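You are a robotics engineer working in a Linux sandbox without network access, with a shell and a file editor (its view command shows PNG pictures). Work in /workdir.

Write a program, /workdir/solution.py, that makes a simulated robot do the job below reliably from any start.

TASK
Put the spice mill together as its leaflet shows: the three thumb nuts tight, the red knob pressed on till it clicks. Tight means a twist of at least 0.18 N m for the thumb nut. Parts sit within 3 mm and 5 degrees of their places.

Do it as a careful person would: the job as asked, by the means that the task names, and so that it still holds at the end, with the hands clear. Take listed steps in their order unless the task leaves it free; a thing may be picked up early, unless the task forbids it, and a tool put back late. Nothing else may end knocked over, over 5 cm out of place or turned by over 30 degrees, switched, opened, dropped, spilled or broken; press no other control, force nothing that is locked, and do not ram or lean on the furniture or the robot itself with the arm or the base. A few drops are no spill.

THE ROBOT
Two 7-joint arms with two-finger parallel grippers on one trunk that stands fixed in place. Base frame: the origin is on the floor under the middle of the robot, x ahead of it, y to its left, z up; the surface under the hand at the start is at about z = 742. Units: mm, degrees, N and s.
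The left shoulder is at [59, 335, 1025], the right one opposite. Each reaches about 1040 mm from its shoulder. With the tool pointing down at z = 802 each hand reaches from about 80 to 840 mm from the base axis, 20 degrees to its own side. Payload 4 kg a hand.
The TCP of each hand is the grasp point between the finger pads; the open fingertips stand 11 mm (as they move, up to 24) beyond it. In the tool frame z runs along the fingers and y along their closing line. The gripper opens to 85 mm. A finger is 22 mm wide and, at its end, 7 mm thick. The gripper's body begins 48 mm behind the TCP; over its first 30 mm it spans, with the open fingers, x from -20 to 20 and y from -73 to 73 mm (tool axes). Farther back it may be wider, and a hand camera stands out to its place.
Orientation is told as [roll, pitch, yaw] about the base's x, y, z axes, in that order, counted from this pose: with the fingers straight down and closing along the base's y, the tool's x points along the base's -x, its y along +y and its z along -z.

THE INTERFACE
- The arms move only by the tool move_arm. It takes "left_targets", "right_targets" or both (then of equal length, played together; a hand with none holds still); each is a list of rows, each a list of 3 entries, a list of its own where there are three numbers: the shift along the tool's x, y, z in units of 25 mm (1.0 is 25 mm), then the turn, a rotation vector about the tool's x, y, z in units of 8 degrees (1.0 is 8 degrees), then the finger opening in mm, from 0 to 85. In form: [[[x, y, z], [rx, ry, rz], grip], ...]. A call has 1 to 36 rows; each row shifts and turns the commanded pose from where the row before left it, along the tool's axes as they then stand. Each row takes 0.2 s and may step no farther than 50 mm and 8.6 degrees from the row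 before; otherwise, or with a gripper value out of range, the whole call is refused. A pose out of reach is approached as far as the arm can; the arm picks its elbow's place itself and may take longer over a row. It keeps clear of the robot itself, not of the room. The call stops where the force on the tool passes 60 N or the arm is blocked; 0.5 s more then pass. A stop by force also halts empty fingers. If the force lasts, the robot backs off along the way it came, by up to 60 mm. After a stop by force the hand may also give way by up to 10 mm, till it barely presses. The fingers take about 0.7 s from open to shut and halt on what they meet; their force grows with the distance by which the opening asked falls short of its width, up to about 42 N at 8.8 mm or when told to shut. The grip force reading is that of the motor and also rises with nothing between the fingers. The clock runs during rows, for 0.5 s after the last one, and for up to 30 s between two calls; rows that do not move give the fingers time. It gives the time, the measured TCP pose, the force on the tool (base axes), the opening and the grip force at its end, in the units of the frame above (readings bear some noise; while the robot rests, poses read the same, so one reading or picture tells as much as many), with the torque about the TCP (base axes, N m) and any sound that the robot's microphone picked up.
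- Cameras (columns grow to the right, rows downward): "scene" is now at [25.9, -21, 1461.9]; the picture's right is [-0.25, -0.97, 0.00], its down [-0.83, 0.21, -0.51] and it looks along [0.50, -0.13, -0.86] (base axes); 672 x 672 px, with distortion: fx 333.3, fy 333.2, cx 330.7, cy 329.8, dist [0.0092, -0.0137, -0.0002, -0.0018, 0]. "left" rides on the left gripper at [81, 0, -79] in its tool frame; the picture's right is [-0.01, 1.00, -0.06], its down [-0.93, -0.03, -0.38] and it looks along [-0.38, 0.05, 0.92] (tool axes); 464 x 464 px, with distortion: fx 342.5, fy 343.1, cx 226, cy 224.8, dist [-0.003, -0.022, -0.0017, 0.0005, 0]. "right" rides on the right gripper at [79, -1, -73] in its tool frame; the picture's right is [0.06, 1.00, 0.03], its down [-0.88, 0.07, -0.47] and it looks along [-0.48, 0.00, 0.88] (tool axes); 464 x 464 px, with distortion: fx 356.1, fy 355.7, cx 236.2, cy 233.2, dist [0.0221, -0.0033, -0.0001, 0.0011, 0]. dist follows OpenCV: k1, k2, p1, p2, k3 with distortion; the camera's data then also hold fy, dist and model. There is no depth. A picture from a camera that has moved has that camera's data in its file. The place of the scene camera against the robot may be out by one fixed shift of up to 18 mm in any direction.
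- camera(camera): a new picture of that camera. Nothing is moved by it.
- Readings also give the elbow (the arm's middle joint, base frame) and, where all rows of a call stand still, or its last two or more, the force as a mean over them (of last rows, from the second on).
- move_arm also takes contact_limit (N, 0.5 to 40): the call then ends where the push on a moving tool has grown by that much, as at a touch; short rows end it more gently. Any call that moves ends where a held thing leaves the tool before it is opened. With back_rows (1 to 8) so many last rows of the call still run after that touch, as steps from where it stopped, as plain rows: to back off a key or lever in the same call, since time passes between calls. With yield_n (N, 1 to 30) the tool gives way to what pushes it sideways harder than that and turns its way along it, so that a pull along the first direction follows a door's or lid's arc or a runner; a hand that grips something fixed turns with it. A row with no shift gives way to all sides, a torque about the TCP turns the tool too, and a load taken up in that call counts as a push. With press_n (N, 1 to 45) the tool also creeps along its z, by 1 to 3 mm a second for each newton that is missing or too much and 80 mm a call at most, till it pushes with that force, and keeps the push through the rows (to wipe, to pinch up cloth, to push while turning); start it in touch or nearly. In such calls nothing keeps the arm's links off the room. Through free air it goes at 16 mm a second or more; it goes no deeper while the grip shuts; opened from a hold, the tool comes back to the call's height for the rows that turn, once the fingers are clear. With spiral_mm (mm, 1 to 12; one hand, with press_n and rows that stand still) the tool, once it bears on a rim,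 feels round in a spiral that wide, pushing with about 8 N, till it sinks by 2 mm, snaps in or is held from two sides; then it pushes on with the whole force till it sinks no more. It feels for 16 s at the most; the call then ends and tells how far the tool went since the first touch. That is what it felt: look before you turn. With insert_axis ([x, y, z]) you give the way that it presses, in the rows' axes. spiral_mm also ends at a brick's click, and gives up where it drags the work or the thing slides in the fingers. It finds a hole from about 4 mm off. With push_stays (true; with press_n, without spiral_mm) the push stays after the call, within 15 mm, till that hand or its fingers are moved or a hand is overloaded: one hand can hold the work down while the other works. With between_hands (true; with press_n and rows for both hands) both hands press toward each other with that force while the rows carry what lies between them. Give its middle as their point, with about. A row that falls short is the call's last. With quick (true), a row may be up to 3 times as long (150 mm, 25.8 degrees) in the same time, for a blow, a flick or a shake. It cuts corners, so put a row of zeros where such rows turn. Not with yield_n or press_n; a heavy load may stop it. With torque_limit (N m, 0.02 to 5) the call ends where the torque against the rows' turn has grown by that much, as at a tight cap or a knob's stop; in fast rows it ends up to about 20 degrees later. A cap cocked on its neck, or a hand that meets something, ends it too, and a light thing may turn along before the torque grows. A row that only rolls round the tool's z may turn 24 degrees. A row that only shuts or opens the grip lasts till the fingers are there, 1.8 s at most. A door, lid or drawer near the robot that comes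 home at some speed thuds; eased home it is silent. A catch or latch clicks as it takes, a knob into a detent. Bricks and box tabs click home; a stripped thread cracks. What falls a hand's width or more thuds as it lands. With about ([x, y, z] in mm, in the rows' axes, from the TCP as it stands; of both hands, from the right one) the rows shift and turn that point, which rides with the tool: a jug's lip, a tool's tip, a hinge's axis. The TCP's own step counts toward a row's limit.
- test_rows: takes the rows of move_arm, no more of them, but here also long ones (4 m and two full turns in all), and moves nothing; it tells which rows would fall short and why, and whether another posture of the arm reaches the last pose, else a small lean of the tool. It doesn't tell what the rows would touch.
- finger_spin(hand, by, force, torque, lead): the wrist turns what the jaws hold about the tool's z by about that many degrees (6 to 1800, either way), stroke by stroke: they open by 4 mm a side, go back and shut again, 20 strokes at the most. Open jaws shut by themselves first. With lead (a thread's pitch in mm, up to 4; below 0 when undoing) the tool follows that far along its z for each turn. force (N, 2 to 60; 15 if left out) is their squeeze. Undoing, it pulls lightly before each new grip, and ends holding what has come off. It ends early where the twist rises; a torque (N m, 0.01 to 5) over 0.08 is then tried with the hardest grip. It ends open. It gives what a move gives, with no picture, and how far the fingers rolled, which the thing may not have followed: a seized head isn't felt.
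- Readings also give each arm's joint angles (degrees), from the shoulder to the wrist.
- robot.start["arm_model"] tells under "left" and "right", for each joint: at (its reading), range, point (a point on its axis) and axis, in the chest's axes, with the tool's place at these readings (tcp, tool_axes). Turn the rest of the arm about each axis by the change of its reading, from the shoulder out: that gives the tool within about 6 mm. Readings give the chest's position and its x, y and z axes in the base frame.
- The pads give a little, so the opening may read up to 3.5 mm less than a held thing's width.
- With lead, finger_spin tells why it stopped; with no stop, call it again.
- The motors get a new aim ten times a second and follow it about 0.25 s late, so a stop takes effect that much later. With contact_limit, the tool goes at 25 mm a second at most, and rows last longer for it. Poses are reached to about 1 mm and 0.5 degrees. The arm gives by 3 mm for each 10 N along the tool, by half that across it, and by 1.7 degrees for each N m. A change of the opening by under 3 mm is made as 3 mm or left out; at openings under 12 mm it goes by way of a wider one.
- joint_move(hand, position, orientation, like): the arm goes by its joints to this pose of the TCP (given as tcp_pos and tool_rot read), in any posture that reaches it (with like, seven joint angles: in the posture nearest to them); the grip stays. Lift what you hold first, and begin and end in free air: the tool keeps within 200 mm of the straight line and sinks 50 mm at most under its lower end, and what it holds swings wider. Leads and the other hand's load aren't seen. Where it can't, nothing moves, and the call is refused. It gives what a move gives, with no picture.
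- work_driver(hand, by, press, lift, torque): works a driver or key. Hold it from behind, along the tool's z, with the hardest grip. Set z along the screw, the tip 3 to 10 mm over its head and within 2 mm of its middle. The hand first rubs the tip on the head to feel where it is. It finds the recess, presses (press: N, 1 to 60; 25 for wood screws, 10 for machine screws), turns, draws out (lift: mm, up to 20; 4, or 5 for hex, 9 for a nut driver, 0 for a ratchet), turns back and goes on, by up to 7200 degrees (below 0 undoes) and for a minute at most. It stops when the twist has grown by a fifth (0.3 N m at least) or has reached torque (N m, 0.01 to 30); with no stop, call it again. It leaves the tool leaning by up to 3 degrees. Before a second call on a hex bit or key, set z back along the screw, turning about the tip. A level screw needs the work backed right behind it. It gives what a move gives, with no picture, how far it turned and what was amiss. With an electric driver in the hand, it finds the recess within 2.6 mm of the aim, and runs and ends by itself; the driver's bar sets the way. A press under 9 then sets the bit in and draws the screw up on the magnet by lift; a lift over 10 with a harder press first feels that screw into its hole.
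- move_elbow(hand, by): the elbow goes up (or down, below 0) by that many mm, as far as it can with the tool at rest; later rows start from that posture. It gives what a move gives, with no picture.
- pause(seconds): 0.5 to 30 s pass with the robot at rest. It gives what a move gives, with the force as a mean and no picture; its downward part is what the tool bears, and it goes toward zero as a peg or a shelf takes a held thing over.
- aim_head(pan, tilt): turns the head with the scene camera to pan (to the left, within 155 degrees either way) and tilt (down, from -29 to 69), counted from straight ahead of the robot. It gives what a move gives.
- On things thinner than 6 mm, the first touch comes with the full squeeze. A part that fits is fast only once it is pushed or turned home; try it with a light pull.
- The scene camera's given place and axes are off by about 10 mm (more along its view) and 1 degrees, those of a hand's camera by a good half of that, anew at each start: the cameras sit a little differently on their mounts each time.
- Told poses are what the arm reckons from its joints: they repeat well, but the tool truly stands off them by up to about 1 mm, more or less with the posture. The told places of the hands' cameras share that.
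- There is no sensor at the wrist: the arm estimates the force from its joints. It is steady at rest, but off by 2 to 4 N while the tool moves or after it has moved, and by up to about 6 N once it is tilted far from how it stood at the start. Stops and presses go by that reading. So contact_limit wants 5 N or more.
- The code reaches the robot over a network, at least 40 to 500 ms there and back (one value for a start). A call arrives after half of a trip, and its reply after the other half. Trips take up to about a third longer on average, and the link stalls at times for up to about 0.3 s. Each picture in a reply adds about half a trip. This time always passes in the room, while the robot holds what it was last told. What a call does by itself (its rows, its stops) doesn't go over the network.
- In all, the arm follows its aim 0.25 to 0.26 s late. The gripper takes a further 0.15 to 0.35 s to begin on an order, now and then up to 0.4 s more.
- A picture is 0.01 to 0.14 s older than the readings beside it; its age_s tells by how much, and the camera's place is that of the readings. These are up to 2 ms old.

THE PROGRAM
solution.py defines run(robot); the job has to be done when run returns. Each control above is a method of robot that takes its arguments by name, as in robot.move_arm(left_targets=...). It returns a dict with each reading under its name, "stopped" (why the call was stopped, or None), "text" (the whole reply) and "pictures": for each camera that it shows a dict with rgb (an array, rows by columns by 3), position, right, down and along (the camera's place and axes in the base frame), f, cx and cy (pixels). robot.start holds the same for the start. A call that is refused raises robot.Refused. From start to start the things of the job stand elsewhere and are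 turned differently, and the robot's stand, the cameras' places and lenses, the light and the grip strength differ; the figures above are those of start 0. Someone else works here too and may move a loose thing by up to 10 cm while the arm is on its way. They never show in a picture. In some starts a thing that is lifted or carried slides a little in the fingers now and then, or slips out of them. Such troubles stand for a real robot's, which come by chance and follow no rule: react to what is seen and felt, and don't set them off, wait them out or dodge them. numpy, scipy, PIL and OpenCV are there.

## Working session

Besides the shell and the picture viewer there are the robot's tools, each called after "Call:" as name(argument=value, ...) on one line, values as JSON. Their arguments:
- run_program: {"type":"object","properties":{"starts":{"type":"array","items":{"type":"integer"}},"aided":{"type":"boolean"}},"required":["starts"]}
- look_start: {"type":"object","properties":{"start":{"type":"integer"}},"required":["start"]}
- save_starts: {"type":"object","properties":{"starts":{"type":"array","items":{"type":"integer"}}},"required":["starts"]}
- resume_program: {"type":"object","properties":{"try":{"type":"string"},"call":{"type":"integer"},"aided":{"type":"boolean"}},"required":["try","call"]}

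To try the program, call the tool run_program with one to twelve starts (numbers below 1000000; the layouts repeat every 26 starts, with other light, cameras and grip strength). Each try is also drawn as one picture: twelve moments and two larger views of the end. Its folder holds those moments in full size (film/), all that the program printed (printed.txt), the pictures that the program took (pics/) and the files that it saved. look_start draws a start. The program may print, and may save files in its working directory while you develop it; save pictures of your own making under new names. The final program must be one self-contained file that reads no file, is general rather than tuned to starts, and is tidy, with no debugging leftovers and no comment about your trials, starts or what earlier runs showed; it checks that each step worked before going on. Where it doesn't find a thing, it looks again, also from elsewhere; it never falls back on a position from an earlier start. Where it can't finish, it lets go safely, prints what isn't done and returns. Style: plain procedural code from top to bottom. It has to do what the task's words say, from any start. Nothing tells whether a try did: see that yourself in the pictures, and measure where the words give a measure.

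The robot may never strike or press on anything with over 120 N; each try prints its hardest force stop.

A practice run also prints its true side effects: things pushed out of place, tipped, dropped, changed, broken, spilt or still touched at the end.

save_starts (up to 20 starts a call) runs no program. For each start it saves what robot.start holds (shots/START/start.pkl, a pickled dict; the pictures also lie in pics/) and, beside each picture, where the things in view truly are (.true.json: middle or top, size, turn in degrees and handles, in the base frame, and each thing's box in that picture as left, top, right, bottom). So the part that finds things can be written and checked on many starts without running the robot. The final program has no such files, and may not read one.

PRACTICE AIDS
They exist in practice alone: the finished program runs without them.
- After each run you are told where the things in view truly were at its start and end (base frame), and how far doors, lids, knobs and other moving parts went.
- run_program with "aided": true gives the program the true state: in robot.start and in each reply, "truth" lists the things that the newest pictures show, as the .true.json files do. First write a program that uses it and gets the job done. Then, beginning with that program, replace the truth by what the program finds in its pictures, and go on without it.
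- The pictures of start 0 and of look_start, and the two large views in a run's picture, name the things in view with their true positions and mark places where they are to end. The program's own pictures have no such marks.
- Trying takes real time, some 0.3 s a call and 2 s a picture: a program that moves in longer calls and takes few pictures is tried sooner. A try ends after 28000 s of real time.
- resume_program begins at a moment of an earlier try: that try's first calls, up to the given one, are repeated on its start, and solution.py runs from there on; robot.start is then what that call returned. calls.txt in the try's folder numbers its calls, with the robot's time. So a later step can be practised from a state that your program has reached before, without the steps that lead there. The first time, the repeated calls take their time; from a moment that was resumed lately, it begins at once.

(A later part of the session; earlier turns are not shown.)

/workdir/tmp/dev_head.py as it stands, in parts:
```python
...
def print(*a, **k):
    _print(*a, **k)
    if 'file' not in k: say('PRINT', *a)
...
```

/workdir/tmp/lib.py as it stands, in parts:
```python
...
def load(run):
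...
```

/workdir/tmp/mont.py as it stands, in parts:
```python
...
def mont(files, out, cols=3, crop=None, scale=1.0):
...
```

```bash
cd /workdir && cat src/i_steps.py src/j_run.py
```

```text
# ---------------------------------------------------------------- a place to work

def on_mill(x, y, z, yaw=0):
    return pose(np.multiply((x, y, z), now.scale), turn(yaw * UP))


def work_area(site):
    """The cells that the body crosses on its way to this site, and those over which its drawer goes in there."""
    area = fill_hull(np.zeros(MAP.shape[:2], np.uint8), cells(apply(sized(site), box(-55, 55, -175, -60, 0, 0).hull)))
    if apart(site, now.body.pose)[0] > 1:
        ends = [apply(sized(T), box(-110, 110, -95, 75, 0, 0).hull) for T in (site, now.body.pose)]
        fill_hull(area, cells(np.vstack(ends)))
    return area


def standing_in(area):
    def edges(thing):
        return cells(apply(sized(thing.pose), SHAPES[thing.kind].edges[:, :3]))

    return [thing for thing in besides(now.body) if sample(area, edges(thing)[None], cv2.INTER_NEAREST).any()]


def site_cost(site):
    """What speaks against building the mill here: the arms' strain over its pins, and all that has to be moved."""
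    upright = [(STUD_X, 0, 165), (-STUD_X, 0, 165), (0, 0, 240), (PIN_X, 0, 250), (0, -125, 110), (0, -70, 120)]
    strains = [min(strain(hand, pose(point, hand_axes(0))) for hand in HANDS) for point in apply(sized(site), upright)]
    if max(strains) > 1.9:
        return np.inf
    area, way = work_area(site), apart(site, now.body.pose)[0]
    return (np.square(strains).sum() + 3 * (way > 1) + way / 100 + 2 * len(standing_in(area))
            + np.count_nonzero(area * now.clutter) / 30)


def make_room():
    """Slide the body to where the hands can work on it, and clear the table before the drawer's slot."""
    locate()
    sites = [shifted(now.body.pose, step) for step in grid(300, 20)]
    site = min((T for T in sites if T[0, 3] >= min(430, now.body.pose[0, 3])), key=site_cost)
    for _ in PARTS:
        stays = apart(site, now.body.pose)[0] < 1
        in_the_way = [thing for thing in standing_in(work_area(site)) if not (stays and thing.kind == 'drawer')]
        if in_the_way:
            shift(in_the_way[0], avoid=work_area(site))
        elif stays:
            return
        else:
            slide_body(site)
            site = now.body.pose if np.isfinite(site_cost(now.body.pose)) else site
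    raise Setback('there is no room to work')


def slide_body(site):
    """Draw the body over the table by its spindle, bearing part of its weight."""
    move = best_move(now.body, now.body.pose, [site], GRIPS['body'][3])
    if not move:
        raise GiveUp("no hand can get at the mill's body")
    grasp(now.body, move)
    raised, goal = shifted(now.aim[move.hand], 3 * UP), site @ inverse(move.held)
    play(move.hand, [raised, *line_path(raised, shifted(goal, 3 * UP), 5), goal], rest=2)
    check_hold(now.body, move)
    let_go(now.body, move, tool(move.hand) @ move.held)
    views = look_around(apply(now.body.pose, (0, 0, 70)), 235)
    confirm(now.body, *home_in('body', now.body.pose, views, besides(now.body), range(-20, 21, 2), 8))


def confirm(thing, score, T):
    """Take a new measurement of the body or of a part on it, if the pictures bear it out."""
    if score < 0.6 * FOUND[thing.kind]:
        lose(now.body)
        raise Setback(f'the {thing.kind} is not where it should be')
    if thing is now.body:
        move_body_to(T)
    else:
        thing.pose, thing.seat = T, inverse(now.body.pose) @ T


# ---------------------------------------------------------------- fitting parts

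ANY_YAW = range(0, 360, 15)


def tool_for(move, rise=0.0):
    """The tool's pose with the held part this much over its place on the mill."""
    return shifted(move.base.pose @ move.place @ inverse(move.held), rise * UP)


def height_left(move):
    return (tool(move.hand) - tool_for(move))[2, 3]


def measure(base, views):
    """Find the body, or a part on it, anew in these pictures."""
    hiding = besides(base, now.carried)
    if now.carried:
        hiding += [SimpleNamespace(kind=now.carried.kind, pose=view.tool @ now.move.held) for view in views]
    guesses = (base.pose, home_in(base.kind, base.pose, views, hiding, range(-6, 7, 2))[1])
    fits = [refine(base.kind, guess, views, hiding, (3, 3, 1, 0.01, 0.01, 2)) for guess in guesses]
    confirm(base, *best_first(fits)[0])


def hover(poses, opening, work_cost=no_cost):
    """Bring an empty hand over the easiest of these poses (body frame) and find the body from there."""
    locate()
    maps = [height_map(besides(*[thing for thing in now.things if thing.kind in ('nut', 'knob')]), m) for m in (2, 8)]

    def cost(choice):
        hand, T = choice[0], now.body.pose @ choice[1]
        gap, twist = apart(T, tool(hand))
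        return hand_cost(hand, T, opening, maps) + work_cost(hand, T) + gap / 1000 + twist / 600

    hand, at = choice = min(itertools.product(HANDS, poses), key=cost)
    if np.isinf(cost(choice)):
        raise GiveUp('the mill is out of reach')
    make_way_for(hand)
    now.grip[hand] = 85.0
    travel(hand, shifted(now.body.pose @ at, 70 * UP))
    views = [snap(hand)]
    measure(now.body, views)
    set_grip(hand, opening)
    return hand, at, views


def straddle(hand, T):
    """Let the open fingers down on both sides of a part on the mill."""
    if not ease(hand, T, 4):
        raise Setback('the fingers met something on the mill')
    settle(hand, T)


def fitted(kind, x=None):
    """The part of this kind that is on the mill, if need be at this x, or None."""
    return next((thing for thing in now.things if thing.kind == kind and thing.seat is not None
                 and (x is None or abs(thing.seat[0, 3] - x) < 20)), None)


def thread_on(thing, move, pin_top, enough):
    """Bring the part over its pin, measure both with the same camera, and let it down."""
    rise = pin_top * now.scale - move.place[2, 3]
    back = -unit(tool_for(move)[:3, 0] * [1, 1, 0])
    carry(thing, move, shifted(move.base.pose @ move.place, (rise + 45) * UP + 25 * back))
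    views = [measure_hold(thing, move)]
    straight(move.hand, tool_for(move, rise + 40))
    check_hold(thing, move)
    straight(move.hand, tool_for(move, rise + 10), 8, rest=3)
    if holding(move):
        measure(move.base, views + [measure_hold(thing, move)])
        move.way_out = tool_for(move, rise + 25)
        settle(move.hand, tool_for(move, rise + 3), move.held[:3, 3], 0.25)
        lower(thing, move, enough)
    move.kept = holding(move)


def lower(thing, move, enough):
    """Let the part down till it is no more than `enough` over its place, feeling for the hole if it sticks."""
    for _ in range(4):
        if holding(move):
            ease(move.hand, tool_for(move), 2.5 if height_left(move) > 30 else 1.2)
        say('   left', height_left(move))
        if height_left(move) < enough or not holding(move):
            return
        play(move.hand, [], rest=3, press_n=8, spiral_mm=3, insert_axis=(-now.aim[move.hand][2, :3]).tolist())
        aside = (tool(move.hand) - tool_for(move))[:3, 3] * [1, 1, 0]
        move.place = shifted(move.place, aside @ move.base.pose[:3, :3])
    raise Setback(f'the {thing.kind} does not go on')


def gap_of(thing, views, leeway=0.7):
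    """How far a part on the mill stands out from its seat; infinite if the pictures do not show it there."""
    axes = now.body.pose[:3, :3] @ turn((90, 0, 0)) if thing.kind == 'drawer' else np.eye(3)
    others, guess = besides(thing), shifted(thing.pose, 3 * axes[:, 2])
    shifts = np.array(list(itertools.product(*[(-leeway, 0, leeway)] * 2, np.arange(-6, 10, 0.3))))
    _, shift = slide([sight(view, thing.kind, guess, others) for view in views], shifts @ axes.T)
    spread = (leeway / 2, leeway / 2, 2, 0.01, 0.01, 0.3)
    score, T = refine(thing.kind, shifted(guess, shift), views, others, spread, (3, 2, 2), axes)
    gap = (T - thing.pose)[:3, 3] @ axes[:, 2]
    say('   gap', thing.kind, (T - thing.pose)[:3, 3] @ axes, score)
    if score < 0.22:
        return np.inf
    thing.pose = shifted(T, -gap * axes[:, 2])
    return gap


def check_seat(thing, slack):
    """Make sure that a part sits where it was put, looking from several sides if one picture leaves doubt."""
    locate()
    hand = min(HANDS, key=lambda hand: apart(tool(hand), thing.pose)[0])
    if now.move.kept and gap_of(thing, [snap(hand)]) < slack:
        return
    views = look_around(middle(thing.kind, thing.pose))
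    measure(now.body, views)
    if gap_of(thing, views) > slack:
        score, T = fit_leaning(thing.kind, thing.pose, views, besides(thing))
        say('   askew', score, tilt_of(T), true_off(thing.kind, T))
        if apart(T, thing.pose)[0] > slack or score < 0.22:
            lose(thing)
            thing.pose = T if score > 0.75 * FOUND[thing.kind] else None
            raise Setback(f'the {thing.kind} does not sit where it should')


def stack(kind, height, drop, yaws=ANY_YAW):
    """Thread a part on the spindle and let it go `drop` over its seat."""
    def work_cost(hand, at):
        return strain(hand, shifted(at, (SPINDLE_TOP - height + 40) * UP)) / 2

    if not fitted(kind):
        thing, move = fetch(kind, now.body, [on_mill(0, 0, height + drop, yaw) for yaw in yaws], work_cost)
        thread_on(thing, move, SPINDLE_TOP, 3.5)
        thing.seat = on_mill(0, 0, height, bearing(move.place[:3, 0]))
        let_go(thing, move, now.body.pose @ thing.seat)
    check_seat(fitted(kind), 3.5)


# ---------------------------------------------------------------- the drawer

DRAWER_HOME, PULL_END = -4.7, -56.3


def start_drawer():
    """Slide the drawer into its slot as far as the fingers allow."""
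    def work_cost(hand, at):
        return strain(hand, shifted(at, 60 * UP - 55 * now.body.pose[:3, 1]))

    thing, move = fetch('drawer', now.body, [on_mill(0, -45, LEDGE + 1.6)], work_cost)
    carry(thing, move, now.body.pose @ on_mill(0, -30, 185))
    views = [snap(move.hand)]
    carry(thing, move, now.body.pose @ on_mill(0, -105, 75))
    measure(now.body, views + [measure_hold(thing, move)])
    move.way_out = shifted(tool_for(move), -51 * now.scale * now.body.pose[:3, 1])
    straight(move.hand, shifted(move.way_out, 12 * UP), 10)
    settle(move.hand, move.way_out)
    ease(move.hand, tool_for(move))
    check_hold(thing, move)
    if apart(tool(move.hand), tool_for(move))[0] > 8:
        raise Setback('the drawer does not go in')
    thing.seat = on_mill(0, -45, LEDGE)
    let_go(thing, move, now.body.pose @ thing.seat)


def shut_drawer():
    """Push the drawer home by its pull, with the shut fingers."""
    def work_cost(hand, at):
        return strain(hand, shifted(at, 60 * now.body.pose[:3, 1]))

    if not fitted('drawer'):
        start_drawer()
    pushing = [pose(on_mill(0, -119, 22)[:3, 3], R) @ pose((-edge, 0, -fingertip(0)))
               for R, edge in ((hand_axes(270), -11), (hand_axes(90, 28), 11))]
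    hand, at, _ = hover(pushing, 0, work_cost)
    home = shifted(at, (0, (119 + DRAWER_HOME + PULL_END) * now.scale, 0))
    ease(hand, now.body.pose @ at, 5)
    ease(hand, now.body.pose @ shifted(home, (0, 3.5, 0)), 2)
    short = (home - inverse(now.body.pose) @ tool(hand))[1, 3]
    say('drawer short', short)
    straight(hand, now.body.pose @ at)
    straight(hand, shifted(now.body.pose @ at, 70 * UP))
    if short > 5:
        raise Setback('the drawer sticks')
    fitted('drawer').seat = on_mill(0, DRAWER_HOME, LEDGE)
    move_body_to(now.body.pose)
    set_grip(hand, 85)
    check_seat(fitted('drawer'), 3.5)


# ---------------------------------------------------------------- the thumb nuts

PITCH = 1.0


def rolled(T, angle):
    return moved_by(T, (0, 0, 0, 0, 0, angle))


def rolling(T, start, end):
    return [rolled(T, angle) for angle in np.linspace(start, end, int(abs(end - start) / 23.5) + 2)[1:]]


def swing_at(x):
    """How far the hand may roll either way over a stud; beside the hopper its knuckles have little room."""
    return 35 if x else 58


def rolling_cost(x, hand, at):
    """Beside the hopper the fingers have to close across the mill, best with the camera on the outer side."""
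    outward = np.sign(x) * at[:3, 0] @ now.body.pose[:3, 0]
    if x and abs(outward) < 0.99:
        return np.inf
    return max(strain(hand, rolled(at, side * swing_at(x))) for side in (1, -1)) + 1.5 * (outward < 0)


def set_nut(x, height, stud_top):
    """Put a nut on its stud and start it on the thread."""
    places = [on_mill(x, 0, height, yaw) for yaw in ANY_YAW]
    thing, move = fetch('nut', now.body, places, functools.partial(rolling_cost, x))
    thread_on(thing, move, stud_top, 8.5)
    if move.kept:
        straight(move.hand, tool_for(move, height_left(move) - 0.7), 1)
        play(move.hand, rolling(now.aim[move.hand], 0, swing_at(x)))
    thing.seat = on_mill(x, 0, height)
    let_go(thing, move, now.body.pose @ thing.seat)


def over_nut(x):
    """Bring open fingers over a nut on the mill. Returns the hand, its pose about the seated nut and its pictures."""
    width = GRIPS['nut'][1] * now.scale
    seat = fitted('nut', x).seat[:3, 3] + (fingertip(width) + 3.5 * now.scale) * UP
    poses = [pose(seat, hand_axes(yaw)) for yaw in ANY_YAW]
    hand, at, views = hover(poses, width + 10, functools.partial(rolling_cost, x))
    return hand, now.body.pose @ at, views


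def screw_on(x, height, stud_top):
    """Put a nut on its stud and turn it in light strokes till the pictures show that it sinks no more."""
    if not fitted('nut', x):
        set_nut(x, height, stud_top)
    nut, swing, width = fitted('nut', x), swing_at(x), GRIPS['nut'][1] * now.scale
    check_seat(nut, 13)
    hand, at, views = over_nut(x)
    gap = gap_of(nut, views)
    straight(hand, rolled(shifted(at, 35 * UP), swing))
    for attempt in range(12):
        straddle(hand, rolled(shifted(at, np.clip(gap - 0.5, 0, 10) * UP), swing))
        here, strokes = now.aim[hand], int(np.clip(gap / PITCH * 180 / swing, 4, 8))
        stroke = [*rolling(here, 0, -2 * swing), None, width - 2, *rolling(here, -2 * swing, 0), None, width + 8]
        if play(hand, stroke * strokes, rest=3):
            raise Setback('the hand met something while it turned the nut')
        before, seen = gap, gap_of(nut, [snap(hand)], 0.01 if attempt else 0.7)
        gap = seen if np.isfinite(seen) else min(gap, 8) - 1
        if attempt and gap < 3 and before - seen < 0.4 * PITCH * strokes * swing / 180:
            return lift(hand)
    raise Setback('the nut does not go down')


def tighten(x):
    """Turn a nut with the hardest grip till the twist has shown three times that it is tight."""
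    hand, at, _ = over_nut(x)
    straddle(hand, at)
    proofs = 0
    for angle, torque in [(2 * swing_at(x), 0.33), (40, 0.25), (40, 0.25)] * 8:
        straight(hand, rolled(at, -angle / 2))
        now.reply = now.robot.finger_spin(hand=hand, by=angle, force=60, torque=torque, lead=PITCH)
        now.aim[hand], now.grip[hand] = tool(hand), float(min(85, reading(hand, 'opening')))
        proofs += 'twist' in (now.reply['stopped'] or '')
        if proofs == 3:
            straight(hand, at)
            return lift(hand)
    raise Setback('the nut does not get tight')


def square_crank():
    """The top nut drags the crank round by its play on the spindle; fingers shut about its arm turn it back."""
    crank, width = fitted('crank'), 13.2 * now.scale
    point = on_mill(60, 0, 134)[:3, 3] + fingertip(width) * UP
    hand, at, _ = hover([pose(point, hand_axes(yaw)) for yaw in (0, 180)], 32)
    straddle(hand, now.body.pose @ at)
    play(hand, [*np.linspace(32, width - 2, 6)[1:], None, None, None, 32], rest=3)
    lift(hand)
    set_grip(hand, 85)
    measure(crank, [snap(hand)])
    say('   crank', bearing(crank.seat[:3, 0]))
    if abs(bearing(crank.seat[:3, 0])) > 4:
        raise Setback('the crank does not lie along the mill')


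# ---------------------------------------------------------------- the knob

def press(hand, forces):
    """Push down ever harder. Tells whether something clicked."""
    for force in forces:
        play(hand, [], rest=6, press_n=force)
        if any(sound in (now.reply.get('heard') or '') for sound in ('snap', 'click')):
            return True
    return False


def set_knob():
    """Put the knob on the crank's pin and push it as hard as the grip holds."""
    crank = fitted('crank')
    thing, move = fetch('knob', crank, [on_mill(PIN_X, 0, 7.3, yaw) for yaw in ANY_YAW], no_cost)
    thread_on(thing, move, PIN_TOP, 9.0)
    now.clicked = move.kept and press(move.hand, [17])
    thing.seat = crank.seat @ move.place
    let_go(thing, move, now.body.pose @ thing.seat)


def click_knob():
    """Put the knob on; unless it clicks at once, press on it with the shut fingers."""
    if not fitted('knob'):
        set_knob()
    knob = fitted('knob')
    check_seat(knob, 4 if now.clicked else 12)
    if not now.clicked:
        top = apply(sized(knob.seat), (0, 0, 32.5)) + fingertip(0) * UP
        hand, at, _ = hover([pose(top, hand_axes(yaw)) for yaw in ANY_YAW], 0)
        ease(hand, shifted(now.body.pose @ at, -2 * UP))
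        now.clicked = press(hand, [25, 35, 45])
        lift(hand)
    if not now.clicked:
        raise Setback('the knob does not click')


# ---------------------------------------------------------------- the whole job

STEPS = [('finding the parts', take_stock),
         ('making room for the work', make_room),
         ('putting the drawer in', shut_drawer),
         ('fitting the ring', stack, 'ring', 61.5, 3),
         ('fitting the cone', stack, 'cone', 61.5, 4),
         ('fitting the sleeve', stack, 'sleeve', 91.6, 2),
         ('fitting the hopper', stack, 'hopper', 61.5, 1.2, (0, 180)),
         ('screwing the first nut on', screw_on, -STUD_X, 67.0, STUD_TOP),
         ('tightening the first nut', tighten, -STUD_X),
         ('screwing the second nut on', screw_on, STUD_X, 67.0, STUD_TOP),
         ('tightening the second nut', tighten, STUD_X),
         ('fitting the cover', stack, 'cover', 111.3, 1.2),
         ('fitting the crank', stack, 'crank', 131.3, 0.7, (0,)),
         ('screwing the top nut on', screw_on, 0, 141.6, SPINDLE_TOP),
         ('squaring the crank', square_crank),
         ('tightening the top nut', tighten, 0),
         ('pressing the knob on', click_knob),
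         ('checking that the top nut is still tight', tighten, 0)]


def begin(robot):
    now.robot, now.reply, now.carried, now.move, now.failed = robot, robot.start, None, None, []
    now.aim = {hand: tool(hand) for hand in HANDS}
    now.grip = {hand: 85.0 for hand in HANDS}
    now.told_mount = {hand: inverse(tool(hand)) @ camera_pose(robot.start['pictures'][hand]) for hand in HANDS}
    now.mount = dict(now.told_mount)
    now.wood = {hand: [] for hand in HANDS}
    now.scale, now.table = 1.0, 742.0
    now.clutter = np.zeros(MAP.shape[:2], np.float32)
    now.things = [SimpleNamespace(kind=kind, pose=None, seat=None, last_seen=None) for kind in ('body',) + PARTS]
    now.body = now.things[0]


def carry_out(step, *arguments):
    for attempt in range(7):
        try:
            if attempt:
                recover()
            return step(*arguments)
        except (Setback, now.robot.Refused) as setback:
            print(f'Setback: {setback}')
    raise GiveUp('it went wrong too often')


def withdraw():
    """Set down whatever is held on what is under it, and take both hands away."""
    if now.carried and holding(now.move):
        hand = now.move.hand
        ease(hand, shifted(tool(hand), (now.table + 25 - tool(hand)[2, 3]) * UP), 4)
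        let_go(now.carried, now.move, tool(hand) @ now.move.held)
    recover()
    for hand in sorted(HANDS, key=lambda hand: abs(tool(hand)[1, 3])):
        try:
            park(hand)
        except (Setback, now.robot.Refused) as setback:
            print(f'Setback: {setback}')


def run(robot):
    begin(robot)
    for done, (name, *step) in enumerate(STEPS):
        try:
            carry_out(*step)
        except Exception as reason:  # whatever the reason, the hands still have to let go
            print(f'Stopped at {name}: {reason}. Not done:', ', '.join(entry[0] for entry in STEPS[done:]))
            break
    else:
        print('The mill is put together: the three nuts are tight and the knob has clicked.')
    withdraw()
```

```bash
cd /workdir && cat tmp/dev_head.py tmp/mk.sh tmp/final.sh tmp/lib.py tmp/ed.py tmp/exp5.py; ls runs | tail -40; ls shots
```

```text
import time, pickle, os, traceback
np.set_printoptions(precision=2, suppress=True, linewidth=200, legacy='1.25')
DEV = SimpleNamespace(calls=0, log=[], n=0)
LOG = open('log.txt', 'a'); JOINTS = open('joints.txt', 'a')
def held_truth(T):
    th = getattr(now, 'carried', None)
    t = true_of(th.kind if th else 'nut', T[:3, 3])
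    if t is None or (not th and norm(np.array(t['centre']) - T[:3, 3]) > 40): return ''
    return '%s %s tilt %s yaw %s' % (t['name'].split()[-1], np.round(apply(inverse(T), t['centre']), 1), t.get('tilt'), t['yaw'])
class Spy:
    def __init__(self, robot):
        self._r = robot; self.start = robot.start; self.Refused = robot.Refused
    def __getattr__(self, name):
        def call(**kw):
            r = getattr(self._r, name)(**kw); DEV.calls += 1; DEV.truth = r.get('truth') or []
            if name != 'camera':
                h = kw.get('hand') or ('left' if 'left_targets' in kw else 'right')
                T = pose(r[h + '_tcp_pos'], hand_axes(r[h + '_tool_rot'][2] - 180, r[h + '_tool_rot'][1], r[h + '_tool_rot'][0]))
                print(DEV.calls, name, h[0], np.round(r[h + '_tcp_pos']).astype(int), np.round(r[h + '_tool_rot']).astype(int), np.round(r[h + '_joint angles']).astype(int),
                      'off', np.round(r[h + '_joint angles'] - posture(h, T)).astype(int), int(norm(stretch(h, T))), 'open', r[h + '_opening'], r[h + '_grip_force'], 'F', r[h + '_force'], held_truth(T), file=JOINTS, flush=True)
                extra = {k: v for k, v in kw.items() if not k.endswith('_targets')}
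                lines = [l for l in r['text'].split('\n') if l.strip() and not l.startswith(('time', 'left_', 'right_', 'chest', 'head', 'left joints', 'right joints'))]
                if r.get('stopped') or lines or name != 'move_arm':
                    h = kw.get('hand') or ('left' if 'left_targets' in kw else 'right')
                    say('   >', name, extra, ' | '.join(lines).replace("the force on the tool changed by as much as was asked; the commanded pose now lies on the row's line, as far along as the tool got", 'touch')[:420], r.get(h + '_force'))
            return r
        return call
def say(*a):
    a = [round(float(x), 2) if isinstance(x, (float, np.floating)) else np.round(x) if isinstance(x, tuple) and all(isinstance(y, float) for y in x) else x for x in a]
    print('%4d %4.0f' % (DEV.calls, now.reply.get('time', 0)), *a, flush=True, file=LOG)
def draw(view, seens, N=None, gamma=.7):
    im = (255 * (view.rgb[:, :, ::-1] / 255.).clip(0, 1) ** gamma).astype(np.uint8)
    P = np.vstack([s.pixels for s in seens])
    if N is None or not len(P): M = np.array([[1., 0, 0], [0, 1, 0]]); N = 232
    else:
        lo, hi = P.min(0), P.max(0); c = (lo + hi) / 2; r = (hi - lo).max() * .6 + 8
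        M = np.array([[N / r, 0, N - c[0] * N / r], [0, N / r, N - c[1] * N / r]])
    im = cv2.warpAffine(im, M, (2 * N, 2 * N), flags=cv2.INTER_CUBIC)
    for s, col in zip(seens, [(255, 255, 0), (0, 255, 0), (255, 0, 255), (0, 0, 255)] * 9):
        for q in s.pixels @ M[:, :2].T + M[:, 2]: cv2.circle(im, (int(round(q[0])), int(round(q[1]))), 1, col, -1)
    return im
_refine = refine
def checkpoint(name):
    d = {k: v for k, v in vars(now).items() if k not in ('robot', 'reply')}
    pickle.dump((DEV.calls, d), open('cp_%s.pkl' % name, 'wb')); say('checkpoint', name)
def restore(robot, path):
    DEV.calls, d = pickle.load(open(path, 'rb')); vars(now).update(d); now.robot, now.reply = robot, robot.start

_make_view = make_view
def make_view(hand, picture, opening):
    v = _make_view(hand, picture, opening); v.call = DEV.calls; return v
FITS = open('fits.pkl', 'ab')
def refine(kind, T, views, others, *a, **k):
    import sys
    score, F = _refine(kind, T, views, others, *a, **k)
    f = sys._getframe(1); names = []
    while f is not None: names.append(f.f_code.co_name); f = f.f_back
    who = names[1] if names[0] == 'home_in' else names[0]
    if 'search' not in names and views:
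        DEV.n += 1
        say('  fit', DEV.n, who, kind, '%.2f' % score, middle(kind, F) - middle(kind, T), turn_vector(F[:3, :3] @ T[:3, :3].T), true_off(kind, F))
        cv2.imwrite('f%03d_%s_%s.jpg' % (DEV.n, who, kind), draw(views[-1], [sight(views[-1], kind, F, others)], None if kind == 'body' else 160))
        pickle.dump(dict(n=DEV.n, who=who, kind=kind, T=T, F=F, views=[(v.call, v.opening) for v in views], others=[(o.kind, o.pose) for o in others], truth=DEV.truth), FITS); FITS.flush()
    return score, F
DEV.truth = []
def true_of(kind, near):
    ts = [t for t in DEV.truth if t['name'].endswith(kind)]
    return min(ts, key=lambda t: norm(np.array(t['centre']) - near)) if ts else None
def true_off(kind, F):
    t = true_of(kind, middle(kind, F))
    return '' if t is None else 'true %s tilt %s' % (np.round(np.array(t['centre']) - middle(kind, F), 1), t.get('tilt'))
_print = print
def print(*a, **k):
    _print(*a, **k)
    if 'file' not in k: say('PRINT', *a)
_carry_out = carry_out
def carry_out(step, *arguments):
    try:
        _carry_out(step, *arguments)
    except GiveUp: raise
    except Exception:
        say(traceback.format_exc()); raise GiveUp('bug')
    DEV.step = getattr(DEV, 'step', 0) + 1
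    checkpoint('%02d' % DEV.step); say('DONE', step.__name__, *arguments[:1])
def report():
    b = true_of('body', np.zeros(3))
    if b is None: return
    s = sum(b['size']) / 464; R = turn(b['yaw'] * UP); o = np.array(b['centre']) - s * R @ (0, -10, 77)
    for t in DEV.truth:
        if t['name'].split()[-1] in SHAPES and t is not b:
            say('END', t['name'], np.round((np.array(t['centre']) - o) @ R / s, 1), wrap(t['yaw'] - b['yaw']), t['tilt'])
#!/bin/sh
cd /workdir && cat src/*.py tmp/dev_head.py tmp/$1.py > solution.py && python3 -m py_compile solution.py && echo ok
#!/bin/sh
cd /workdir && cat src/*.py | grep -v '^ *say(' > solution.py && python3 -m py_compile solution.py && python3 tmp/lint.py
import os
os.environ['OMP_NUM_THREADS']='1'; os.environ['OPENBLAS_NUM_THREADS']='1'
import glob, pickle, sys, time
sys.path.insert(0,'/workdir/tmp')
from mont import mont
for _f in sorted(glob.glob('/workdir/src/*.py')):
    exec(compile(open(_f).read(), _f, 'exec'))
np.set_printoptions(precision=2, suppress=True, linewidth=200)
def say(*a): print(*[round(float(x),2) if isinstance(x,(float,np.floating)) else x for x in a],flush=True)
def true_off(*a): return ""
CEN={'body':(0,-10,77),'drawer':(0,-8,17),'ring':(0,0,9),'cone':(0,0,15),'sleeve':(0,0,20),'hopper':(0,0,27.5),'cover':(0,0,9.5),'crank':(39.5,0,11),'nut':(0,0,7),'knob':(0,0,16.7)}
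def load(run):
    d=pickle.load(open(run+'/data.pkl','rb'))
    now.mount={}; V=[]; now.wood={h:[] for h in HANDS}
    for e in d['views']:
        if e['hand'] not in now.mount or e['tag']=='fingers': now.mount[e['hand']]=inverse(e['tool'])@camera_pose(e['pic'])
    now.told_mount=dict(now.mount)
    for e in d['views']:
        v=make_view(e['hand'],e['pic'],e['opening']); v.tag=e['tag']; V.append(v)
    bt=[t for t in d['truth'] if t['name'].endswith('body')][0]
    s=sum(bt['size'])/(180+130+154)
    T=[]
    for t in d['truth']:
        k=t['name'].split()[-1]
        if k in CEN:
            R=turn((0,0,t['yaw']))
            T.append(SimpleNamespace(kind=k,pose=pose(np.array(t['centre'])-s*R@CEN[k],R),centre=np.array(t['centre'])))
    return V,T,s,bt['foot_top_z'][0]
def draw(view,seens,N=None,gamma=.7):
    im=(255*(view.rgb[:,:,::-1]/255.).clip(0,1)**gamma).astype(np.uint8)
    P=np.vstack([s.pixels for s in seens])
    if N is None: M=np.array([[1.,0,0],[0,1,0]]); N=232
    else:
        lo,hi=P.min(0),P.max(0); c=(lo+hi)/2; r=(hi-lo).max()*.55+5
        M=np.array([[N/r,0,N-c[0]*N/r],[0,N/r,N-c[1]*N/r]])
    im=cv2.warpAffine(im,M,(2*N,2*N),flags=cv2.INTER_CUBIC)
    for s,col in zip(seens,[(255,255,0),(0,255,0),(255,0,255),(0,0,255)]*9):
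        for q in s.pixels@M[:,:2].T+M[:,2]: cv2.circle(im,(int(round(q[0])),int(round(q[1]))),1,col,-1)
    return im
RUNS=sorted(glob.glob('/workdir/runs/011_*'))
OLD=sorted(glob.glob('/workdir/runs/009_*')+glob.glob('/workdir/runs/010_*'))
def calibrated(run):
    V,T,s,z=load(run); now.scale=s; now.table=z
    FV=[]
    for h in HANDS:
        F=[v for v in V if v.hand==h and v.tag=='survey']+[v for v in V if v.hand==h and v.tag=='fingers'][:2]
        sc,sh=slide([sighting(v,finger_shape(v.opening),inverse(now.mount[h])) for v in (F[-3:] if len(F)>5 else F[-1:])],grid(13,1.3,18))
        m0=now.mount[h]; m=shifted(m0,-sh@F[-1].tool[:3,:3])
        x=fit([(v,finger_shape(v.opening),None) for v in F],lambda x:[inverse(moved_by(m,x))]*len(F),[5,5,5,.1,.1,.1],(5,4,3,2,2))
        now.mount[h]=moved_by(m,x); FV+=F[-4:]
    mf=dict(now.mount); now.mf=mf
    B=[v for v in V if v.tag=='body']
    b=[t for t in T if t.kind=='body'][0]; b.pose[2,3]=z
    def state(x):
        return {h:moved_by(mf[h],x[6*i:6*i+6]) for i,h in enumerate(HANDS)}, moved_by(b.pose,[*x[12:15],0,0,x[15]]), s+x[16]/100
    def placings(x):
        m,P,sc=state(x)
        return [inverse(shifted(v.tool,x[17+3*i:20+3*i])@m[v.hand])@sized(P,sc) for i,v in enumerate(B)]+[inverse(m[v.hand]) for v in FV]
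    x=fit([(v,SHAPES['body'],[]) for v in B]+[(v,finger_shape(v.opening),None) for v in FV],placings,[5,5,5,1,1,1]*2+[9,9,9,9,9]+[.3]*24,(8,6,4,3,2,2))
    now.mount,b.pose,now.scale=state(x); now.table=b.pose[2,3]
    return V,T
import json
def cp(path):
    n,d=pickle.load(open(path,'rb')); vars(now).update(d); return n
def picview(run,call,opening):
    calls=[int(l.split()[0]) for l in open(run+'/calls.txt') if 'camera' in l]
    pics=sorted((f for f in glob.glob(run+'/pics/*.png') if '/000_' not in f),key=lambda f:int(os.path.basename(f).split('_')[0]))
    f=pics[calls.index(call)]; p=json.load(open(f[:-3]+'json')); p['rgb']=cv2.imread(f)[:,:,::-1]
    return make_view(f.split('_')[-1][:-4],p,opening)
def fits(run):
    out=[]; f=open(run+'/fits.pkl','rb')
    while True:
        try: out.append(pickle.load(f))
        except EOFError: return out

def sub(path, old, new, count=1):
    path='/workdir/src/'+path; s=open(path).read()
    assert old in s, (path, old)
    open(path,'w').write(s.replace(old,new,count))
def cut(path, start, end, new):
    path='/workdir/src/'+path; s=open(path).read()
    i=s.index(start); j=s.index(end,i) if end else len(s)
    open(path,'w').write(s[:i]+new+s[j:])

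def run(robot):
    restore(Spy(robot), '/workdir/runs/029_start37/cp_18.pkl')
    for x in (0, STUD_X, -STUD_X):
        hand, at, _ = over_nut(x)
        straddle(hand, at)
        play(hand, [], rest=3)
        zero = reading(hand, 'torque')[2]
        play(hand, [0], rest=3)
        out = []
        for angle in list(range(1, 12, 1)) + list(range(10, -25, -1)):
            play(hand, [rolled(at, angle)], rest=2)
            t = true_of('nut', tool(hand)[:3, 3])
            out.append('%d:%.2f(%s)' % (angle, reading(hand, 'torque')[2] - zero, t and int(t['yaw'])))
        print(x, 'zero', zero, 'grip', reading(hand, 'grip_force'), ' '.join(out))
        set_grip(hand, 36); straight(hand, at); lift(hand)
026_start6
026_start7
027_start0
027_start11
027_start2
027_start3
027_start4
027_start6
027_start8
027_start9
028_start1
028_start10
028_start12
028_start4
028_start5
028_start6
028_start7
028_start9
029_start27
029_start28
029_start29
029_start31
029_start33
029_start34
029_start36
029_start37
030_start37
031_start30
031_start32
031_start35
031_start38
032_start13
032_start14
032_start15
032_start16
032_start17
032_start18
033_start13
033_start14
033_start16
0
1
10
11
12
2
26
260
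261
27
28
29
3
4
5
52
53
54
55
6
7
8
9
```

```bash
cd /workdir && cat tmp/t13.py tmp/t14.py tmp/t12.py tmp/chk.py; ls runs/033_start14 | head -50; ls runs/033_start14/pics | tail; cat runs/033_start14/printed.txt | tail -20
```

```text
exec(open('/workdir/tmp/lib.py').read())
cp('runs/033_start16/cp_02.pkl')
B=now.body.pose; print(B[:3,3],bearing(B[:3,0]),now.scale,now.table,site_cost(B))
d=[t for t in now.things if t.kind=='drawer'][0]
goal=B@on_mill(0,-45,LEDGE+1.6)
maps=[height_map(besides(d),m) for m in (2,8)]
for grip,w,c in grips('drawer',goal,(0,-12,12,20,28),False):
    at=goal@grip
    for h in HANDS:
        print(h,round(bearing(at[:3,0])),round(90-angle_between(at[:3,0],UP)),hand_cost(h,at,w+8,maps),strain(h,at),strain(h,shifted(at,70*UP)),strain(h, shifted(at, 60 * UP - 55 * B[:3, 1])),posture(h,at).round(),headroom(maps[0],apply(at,hand_points(round(w+8)))))
exec(open('/workdir/tmp/lib.py').read())
cp('runs/033_start13/cp_07.pkl')
run='runs/032_start13'
def pv(n,o=85):
    f=glob.glob(run+'/pics/%03d_*.png'%n)[0]; p=json.load(open(f[:-3]+'json')); p['rgb']=cv2.imread(f)[:,:,::-1]
    return make_view(f.split('_')[-1][:-4],p,o)
V=[pv(n) for n in (254,256,258,261)]
measure(now.body,V); h=fitted('hopper'); print(now.body.pose[:3,3])
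print(gap_of(h,V))
t=time.time(); s,T=fit_leaning('hopper',h.pose,V,besides(h)); print(s,middle('hopper',T),tilt_of(T),bearing(T[:3,0]),time.time()-t)
mont([draw(v,[sight(v,'hopper',T,besides(h))],180) for v in V],'tmp/m.png',4)
from lib import *
rng=np.random.default_rng(int(sys.argv[1]))
cp('state_11.pkl'); now.clutter[:]=0
allth=now.things
for kind in ('crank','cover','nut','knob')[int(sys.argv[1])::2]:
    th=[t for t in allth if t.kind==kind][0]; now.things=[now.body,th]
    bad=[]; t0=time.time(); n=0
    for k in range(40):
        p=np.array([rng.uniform(760,900),rng.uniform(-350,350)]) if k%4 else np.array([rng.uniform(300,400),rng.uniform(-520,450)])
        yaw=rng.uniform(0,360)
        th.pose=resting(kind,turn(yaw*UP)@turn(RESTS[kind][0]),p)
        m=plan_shift(th,lambda T:True,0)
        if not m: bad.append((*p.round().astype(int).tolist(),round(yaw)))
    print(kind,'%.0fs'%(time.time()-t0),sorted(bad),flush=True)
exec(open('/workdir/tmp/lib.py').read())
import re
GOOD={'drawer':[(0,-13,25)],'ring':[(0,0,70.5)],'cone':[(0,0,76.5)],'sleeve':[(0,0,111.5)],'hopper':[(0,0,89)],'cover':[(0,0,120.4)],'crank':[(39.5,0,142.5)],'nut':[(67,0,74),(-67,0,74),(0,0,148.5)],'knob':[(80,-2,156)]}
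for run in sys.argv[1:]:
    last={}
    for f in fits(run):
        b=[t for t in f['truth'] if t['name'].endswith('body')]
        if not b: continue
        b=b[0]; s=sum(b['size'])/464; R=turn(b['yaw']*UP); o=np.array(b['centre'])-s*R@(0,-10,77)
        for t in f['truth']:
            k=t['name'].split()[-1]
            if k in GOOD:
                p=(np.array(t['centre'])-o)@R/s; i=int(np.argmin([norm(p-g) for g in GOOD[k]]))
                if k!='nut' or norm(p-GOOD[k][i])<15: last[k,i]=(p-GOOD[k][i],t['tilt'])
    for l in open(run+'/log.txt'):
        m=re.search(r'END .*?(\w+) \[(.*)\] (\S+) (\S+)',l)
        if m:
            k=m[1]; p=np.array(m[2].split(),float); i=int(np.argmin([norm(p-g) for g in GOOD[k]])); last[k,i]=(p-GOOD[k][i],float(m[4]))
    print(run[5:],'s%.2f'%s,len(last),' '.join('%s %.1f%s'%(k[:3],norm(d),'' if norm(d)<2.2 and t<2 else ' !%s t%s'%(d.round(1),t)) for (k,i),(d,t) in sorted(last.items(),key=lambda e:list(GOOD).index(e[0][0]))))
calls.txt
cp_01.pkl
cp_02.pkl
cp_03.pkl
cp_04.pkl
cp_05.pkl
f001_look_at_drawer.jpg
f002_look_at_drawer.jpg
f003_look_at_drawer.jpg
f004_look_at_drawer.jpg
f005_measure_hold_drawer.jpg
f006_measure_hold_drawer.jpg
f007_inspect_drawer.jpg
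f008_inspect_drawer.jpg
f009_inspect_drawer.jpg
f010_inspect_drawer.jpg
f011_fit_leaning_drawer.jpg
f012_fit_leaning_drawer.jpg
f013_fit_leaning_drawer.jpg
f014_inspect_drawer.jpg
f015_inspect_drawer.jpg
f016_inspect_drawer.jpg
f017_inspect_drawer.jpg
f018_inspect_drawer.jpg
f019_inspect_drawer.jpg
f020_inspect_drawer.jpg
f021_fit_leaning_drawer.jpg
f022_fit_leaning_drawer.jpg
f023_fit_leaning_drawer.jpg
f024_look_at_drawer.jpg
f025_look_at_drawer.jpg
f026_look_at_drawer.jpg
f027_look_at_drawer.jpg
f028_measure_hold_drawer.jpg
f029_measure_hold_drawer.jpg
f030_measure_hold_drawer.jpg
f031_measure_hold_drawer.jpg
f032_measure_body.jpg
f033_measure_body.jpg
f034_measure_body.jpg
f035_measure_body.jpg
f036_measure_body.jpg
f037_gap_of_drawer.jpg
f038_look_at_ring.jpg
f039_look_at_ring.jpg
f040_look_at_ring.jpg
f041_look_at_ring.jpg
f042_measure_hold_ring.jpg
f043_measure_hold_ring.jpg
f044_measure_hold_ring.jpg
402_left.json
402_left.png
404_left.json
404_left.png
408_left.json
408_left.png
416_scene.json
416_scene.png
418_right.json
418_right.png
Setback: the right hand did not get where it should: stopped in row 7 (right hand): the held thing left the tool; the commanded pose is now the measured one
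Setback: the fingers met something beside the sleeve
Setback: the fingers met something beside the sleeve
Setback: the fingers met something beside the sleeve
Setback: the fingers met something beside the sleeve
Setback: the sleeve is no longer where it was
Setback: the sleeve is no longer where it was
Setback: the fingers met something beside the sleeve
Stopped at fitting the sleeve: it went wrong too often. Not done: fitting the sleeve, fitting the hopper, screwing the first nut on, tightening the first nut, screwing the second nut on, tightening the second nut, fitting the cover, fitting the crank, screwing the top nut on, squaring the crank, tightening the top nut, pressing the knob on, checking that the top nut is still tight
```

View /workdir/runs/033_start14/pics/416_scene.png

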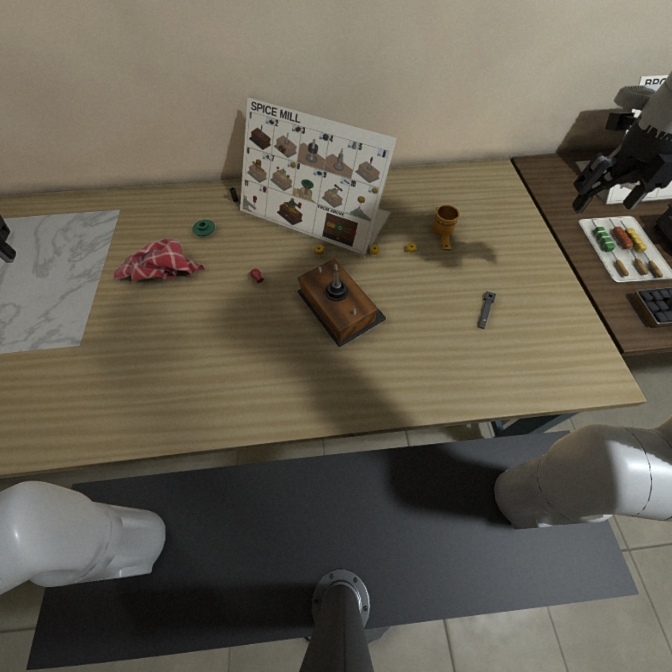

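View /workdir/runs/033_start14/pics/418_right.png

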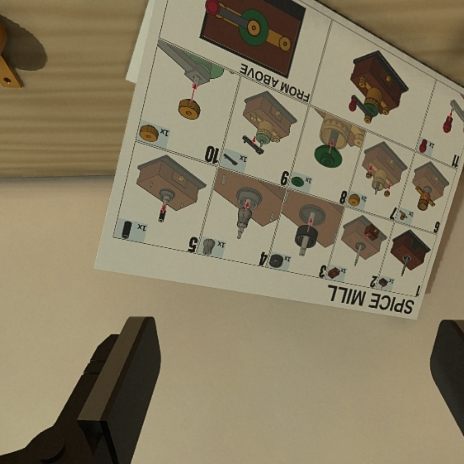

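```bash
cd /workdir && cat tmp/full.py; ls shots/0 shots/0/pics; cat shots/0/pics/*scene*.true.json | head -c 3000; ls runs/*/pics/*scene.png | grep -v 000_ | wc -l
```

```text
_run = run
def run(robot):
    _run(Spy(robot))
    now.robot.camera(camera='scene'); report()
    try:
        now.grip['right'] = 85.0
        travel('right', pose((600, -60, now.table + 330), hand_axes(180, -40)), step=40)
        cv2.imwrite('leaflet.png', now.robot.camera(camera='right')['pictures']['right']['rgb'][::-1, ::-1, ::-1])
    except Exception as e: say('leaflet', e)
shots/0:
pics
start.pkl

shots/0/pics:
000_left.json
000_left.png
000_left.true.json
000_right.json
000_right.png
000_right.true.json
000_scene.json
000_scene.png
000_scene.true.json
{"time_s": 0.0, "things": [{"name": "spice mill body", "centre": [662.0, -45.0, 816.0], "size": [174.0, 126.0, 149.0], "yaw": -82.0, "tilt": 0, "foot_top_z": [742.0, 891.0], "box": [243, 221, 319, 292]}, {"name": "mill drawer", "centre": [559.0, 178.0, 758.0], "size": [56.0, 95.0, 33.0], "yaw": -6.0, "tilt": 0, "foot_top_z": [742.0, 775.0], "box": [176, 296, 219, 325]}, {"name": "grinding ring", "centre": [470.0, -278.0, 751.0], "size": [39.0, 39.0, 17.0], "yaw": -78.0, "tilt": 0, "foot_top_z": [742.0, 759.0], "box": [378, 295, 394, 311]}, {"name": "grinding cone", "centre": [726.0, 165.0, 756.0], "size": [26.0, 26.0, 29.0], "yaw": 158.0, "tilt": 0, "foot_top_z": [742.0, 771.0], "box": [195, 253, 207, 267]}, {"name": "brass hopper", "centre": [776.0, 0.0, 768.0], "size": [151.0, 57.0, 53.0], "yaw": 109.0, "tilt": 0, "foot_top_z": [742.0, 795.0], "box": [234, 218, 284, 253]}, {"name": "spindle sleeve", "centre": [636.0, 95.0, 761.0], "size": [15.0, 15.0, 38.0], "yaw": 107.0, "tilt": 0, "foot_top_z": [742.0, 780.0], "box": [224, 272, 234, 286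]}, {"name": "hopper cover", "centre": [461.0, -14.0, 751.0], "size": [57.0, 57.0, 18.0], "yaw": -44.0, "tilt": 0, "foot_top_z": [742.0, 760.0], "box": [271, 318, 296, 339]}, {"name": "crank", "centre": [586.0, -216.0, 753.0], "size": [98.0, 21.0, 21.0], "yaw": -121.0, "tilt": 0, "foot_top_z": [742.0, 763.0], "box": [331, 267, 367, 281]}, {"name": "thumb nut", "centre": [604.0, -301.0, 749.0], "size": [25.0, 25.0, 14.0], "yaw": 150.0, "tilt": 0, "foot_top_z": [742.0, 755.0], "box": [373, 258, 382, 267]}, {"name": "thumb nut", "centre": [500.0, -156.0, 749.0], "size": [25.0, 25.0, 14.0], "yaw": -10.0, "tilt": 0, "foot_top_z": [742.0, 755.0], "box": [331, 298, 341, 308]}, {"name": "thumb nut", "centre": [573.0, -377.0, 749.0], "size": [25.0, 25.0, 14.0], "yaw": -157.0, "tilt": 0, "foot_top_z": [742.0, 755.0], "box": [403, 261, 413, 270]}, {"name": "crank knob", "centre": [720.0, 119.0, 754.0], "size": [25.0, 25.0, 32.0], "yaw": -111.0, "tilt": 81, "foot_top_z": [739.0, 769.0], "box": [212, 253, 225, 263]}, {"name": "red napkin", "centre": [702.0, 405.0, 767.0], "corners": [[679.0, 504.0, 748.0], [686.0, 292.0, 742.0], [748.0, 355.0, 787.0], [750.0, 496.0, 743.0]], "top_z": 805.0, "own_corners": [[750.0, 496.0, 743.0], [680.0, 435.0, 742.0], [686.0, 292.0, 742.0], [756.0, 444.0, 742.0]], "lies_open": 0.17, "box": [64, 256, 155, 301]}]}36
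```

```bash
cd /workdir && cat > tmp/u1.py <<'E'
import glob, json, cv2, numpy as np, pickle, sys
sys.path.insert(0,'tmp')
from mont import mont
seen={}
for f in sorted(glob.glob('runs/*/pics/*scene.png')):
    if '/000_' in f: continue
    seen[f.split('/')[1].split('_')[1]]=f
print(seen)
ims=[]
for k,f in seen.items():
    im=cv2.imread(f)[:330,80:620].copy(); cv2.putText(im,k,(5,20),0,.6,(0,0,255),2); ims.append(im)
mont(ims[:24],'tmp/m.png',4)
for s in (0,26,52,260,1,27,53):
    d=json.load(open(f'shots/{s}/pics/000_scene.true.json'))
    print(s,[(t['name'].split()[-1],t['centre'][:2]) for t in d['things']][:7])
E
python3 tmp/u1.py; cat tmp/mont.py
```

```text
{'start4': 'runs/028_start4/pics/680_scene.png', 'start0': 'runs/027_start0/pics/678_scene.png', 'start1': 'runs/028_start1/pics/772_scene.png', 'start10': 'runs/028_start10/pics/717_scene.png', 'start12': 'runs/028_start12/pics/824_scene.png', 'start3': 'runs/027_start3/pics/653_scene.png', 'start5': 'runs/028_start5/pics/733_scene.png', 'start6': 'runs/028_start6/pics/744_scene.png', 'start7': 'runs/028_start7/pics/657_scene.png', 'start11': 'runs/027_start11/pics/743_scene.png', 'start2': 'runs/027_start2/pics/636_scene.png', 'start8': 'runs/027_start8/pics/735_scene.png', 'start9': 'runs/028_start9/pics/714_scene.png', 'start27': 'runs/029_start27/pics/761_scene.png', 'start28': 'runs/029_start28/pics/666_scene.png', 'start29': 'runs/029_start29/pics/710_scene.png', 'start31': 'runs/029_start31/pics/752_scene.png', 'start33': 'runs/029_start33/pics/657_scene.png', 'start34': 'runs/029_start34/pics/694_scene.png', 'start36': 'runs/029_start36/pics/1011_scene.png', 'start37': 'runs/029_start37/pics/694_scene.png', 'start13': 'runs/033_start13/pics/695_scene.png', 'start14': 'runs/033_start14/pics/416_scene.png',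 'start16': 'runs/033_start16/pics/239_scene.png'}
0 [('body', [662.0, -45.0]), ('drawer', [559.0, 178.0]), ('ring', [470.0, -278.0]), ('cone', [726.0, 165.0]), ('hopper', [776.0, 0.0]), ('sleeve', [636.0, 95.0]), ('cover', [461.0, -14.0])]
26 [('body', [662.0, -45.0]), ('drawer', [559.0, 178.0]), ('ring', [470.0, -278.0]), ('cone', [726.0, 165.0]), ('hopper', [776.0, 0.0]), ('sleeve', [636.0, 95.0]), ('cover', [461.0, -14.0])]
52 [('body', [662.0, -45.0]), ('drawer', [559.0, 178.0]), ('ring', [470.0, -278.0]), ('cone', [726.0, 165.0]), ('hopper', [776.0, 0.0]), ('sleeve', [636.0, 95.0]), ('cover', [461.0, -14.0])]
260 [('body', [662.0, -45.0]), ('drawer', [559.0, 178.0]), ('ring', [470.0, -278.0]), ('cone', [726.0, 165.0]), ('hopper', [776.0, 0.0]), ('sleeve', [636.0, 95.0]), ('cover', [461.0, -14.0])]
1 [('body', [720.0, 88.0]), ('drawer', [587.0, 338.0]), ('ring', [613.0, -322.0]), ('cone', [450.0, 28.0]), ('hopper', [713.0, -89.0]), ('sleeve', [672.0, 194.0]), ('cover', [628.0, 245.0])]
27 [('body', [720.0, 88.0]), ('drawer', [587.0, 338.0]), ('ring', [613.0, -322.0]), ('cone', [450.0, 28.0]), ('hopper', [713.0, -89.0]), ('sleeve', [672.0, 194.0]), ('cover', [628.0, 245.0])]
53 [('body', [720.0, 88.0]), ('drawer', [587.0, 338.0]), ('ring', [613.0, -322.0]), ('cone', [450.0, 28.0]), ('hopper', [713.0, -89.0]), ('sleeve', [672.0, 194.0]), ('cover', [628.0, 245.0])]
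import sys, cv2, numpy as np
def mont(files, out, cols=3, crop=None, scale=1.0):
    ims=[]
    for f in files:
        im=cv2.imread(f) if isinstance(f,str) else f
        if crop: im=im[crop[1]:crop[3],crop[0]:crop[2]]
        if scale!=1: im=cv2.resize(im,None,fx=scale,fy=scale,interpolation=cv2.INTER_CUBIC if scale>1 else cv2.INTER_AREA)
        ims.append(im)
    h=max(i.shape[0] for i in ims); w=max(i.shape[1] for i in ims)
    rows=(len(ims)+cols-1)//cols
    M=np.zeros((rows*h,cols*w,3),np.uint8)
    for k,i in enumerate(ims):
        M[k//cols*h:k//cols*h+i.shape[0],k%cols*w:k%cols*w+i.shape[1]]=i
    cv2.imwrite(out,M)
if __name__=='__main__':
    mont(sys.argv[4:],sys.argv[1],int(sys.argv[2]),None,float(sys.argv[3]))
```

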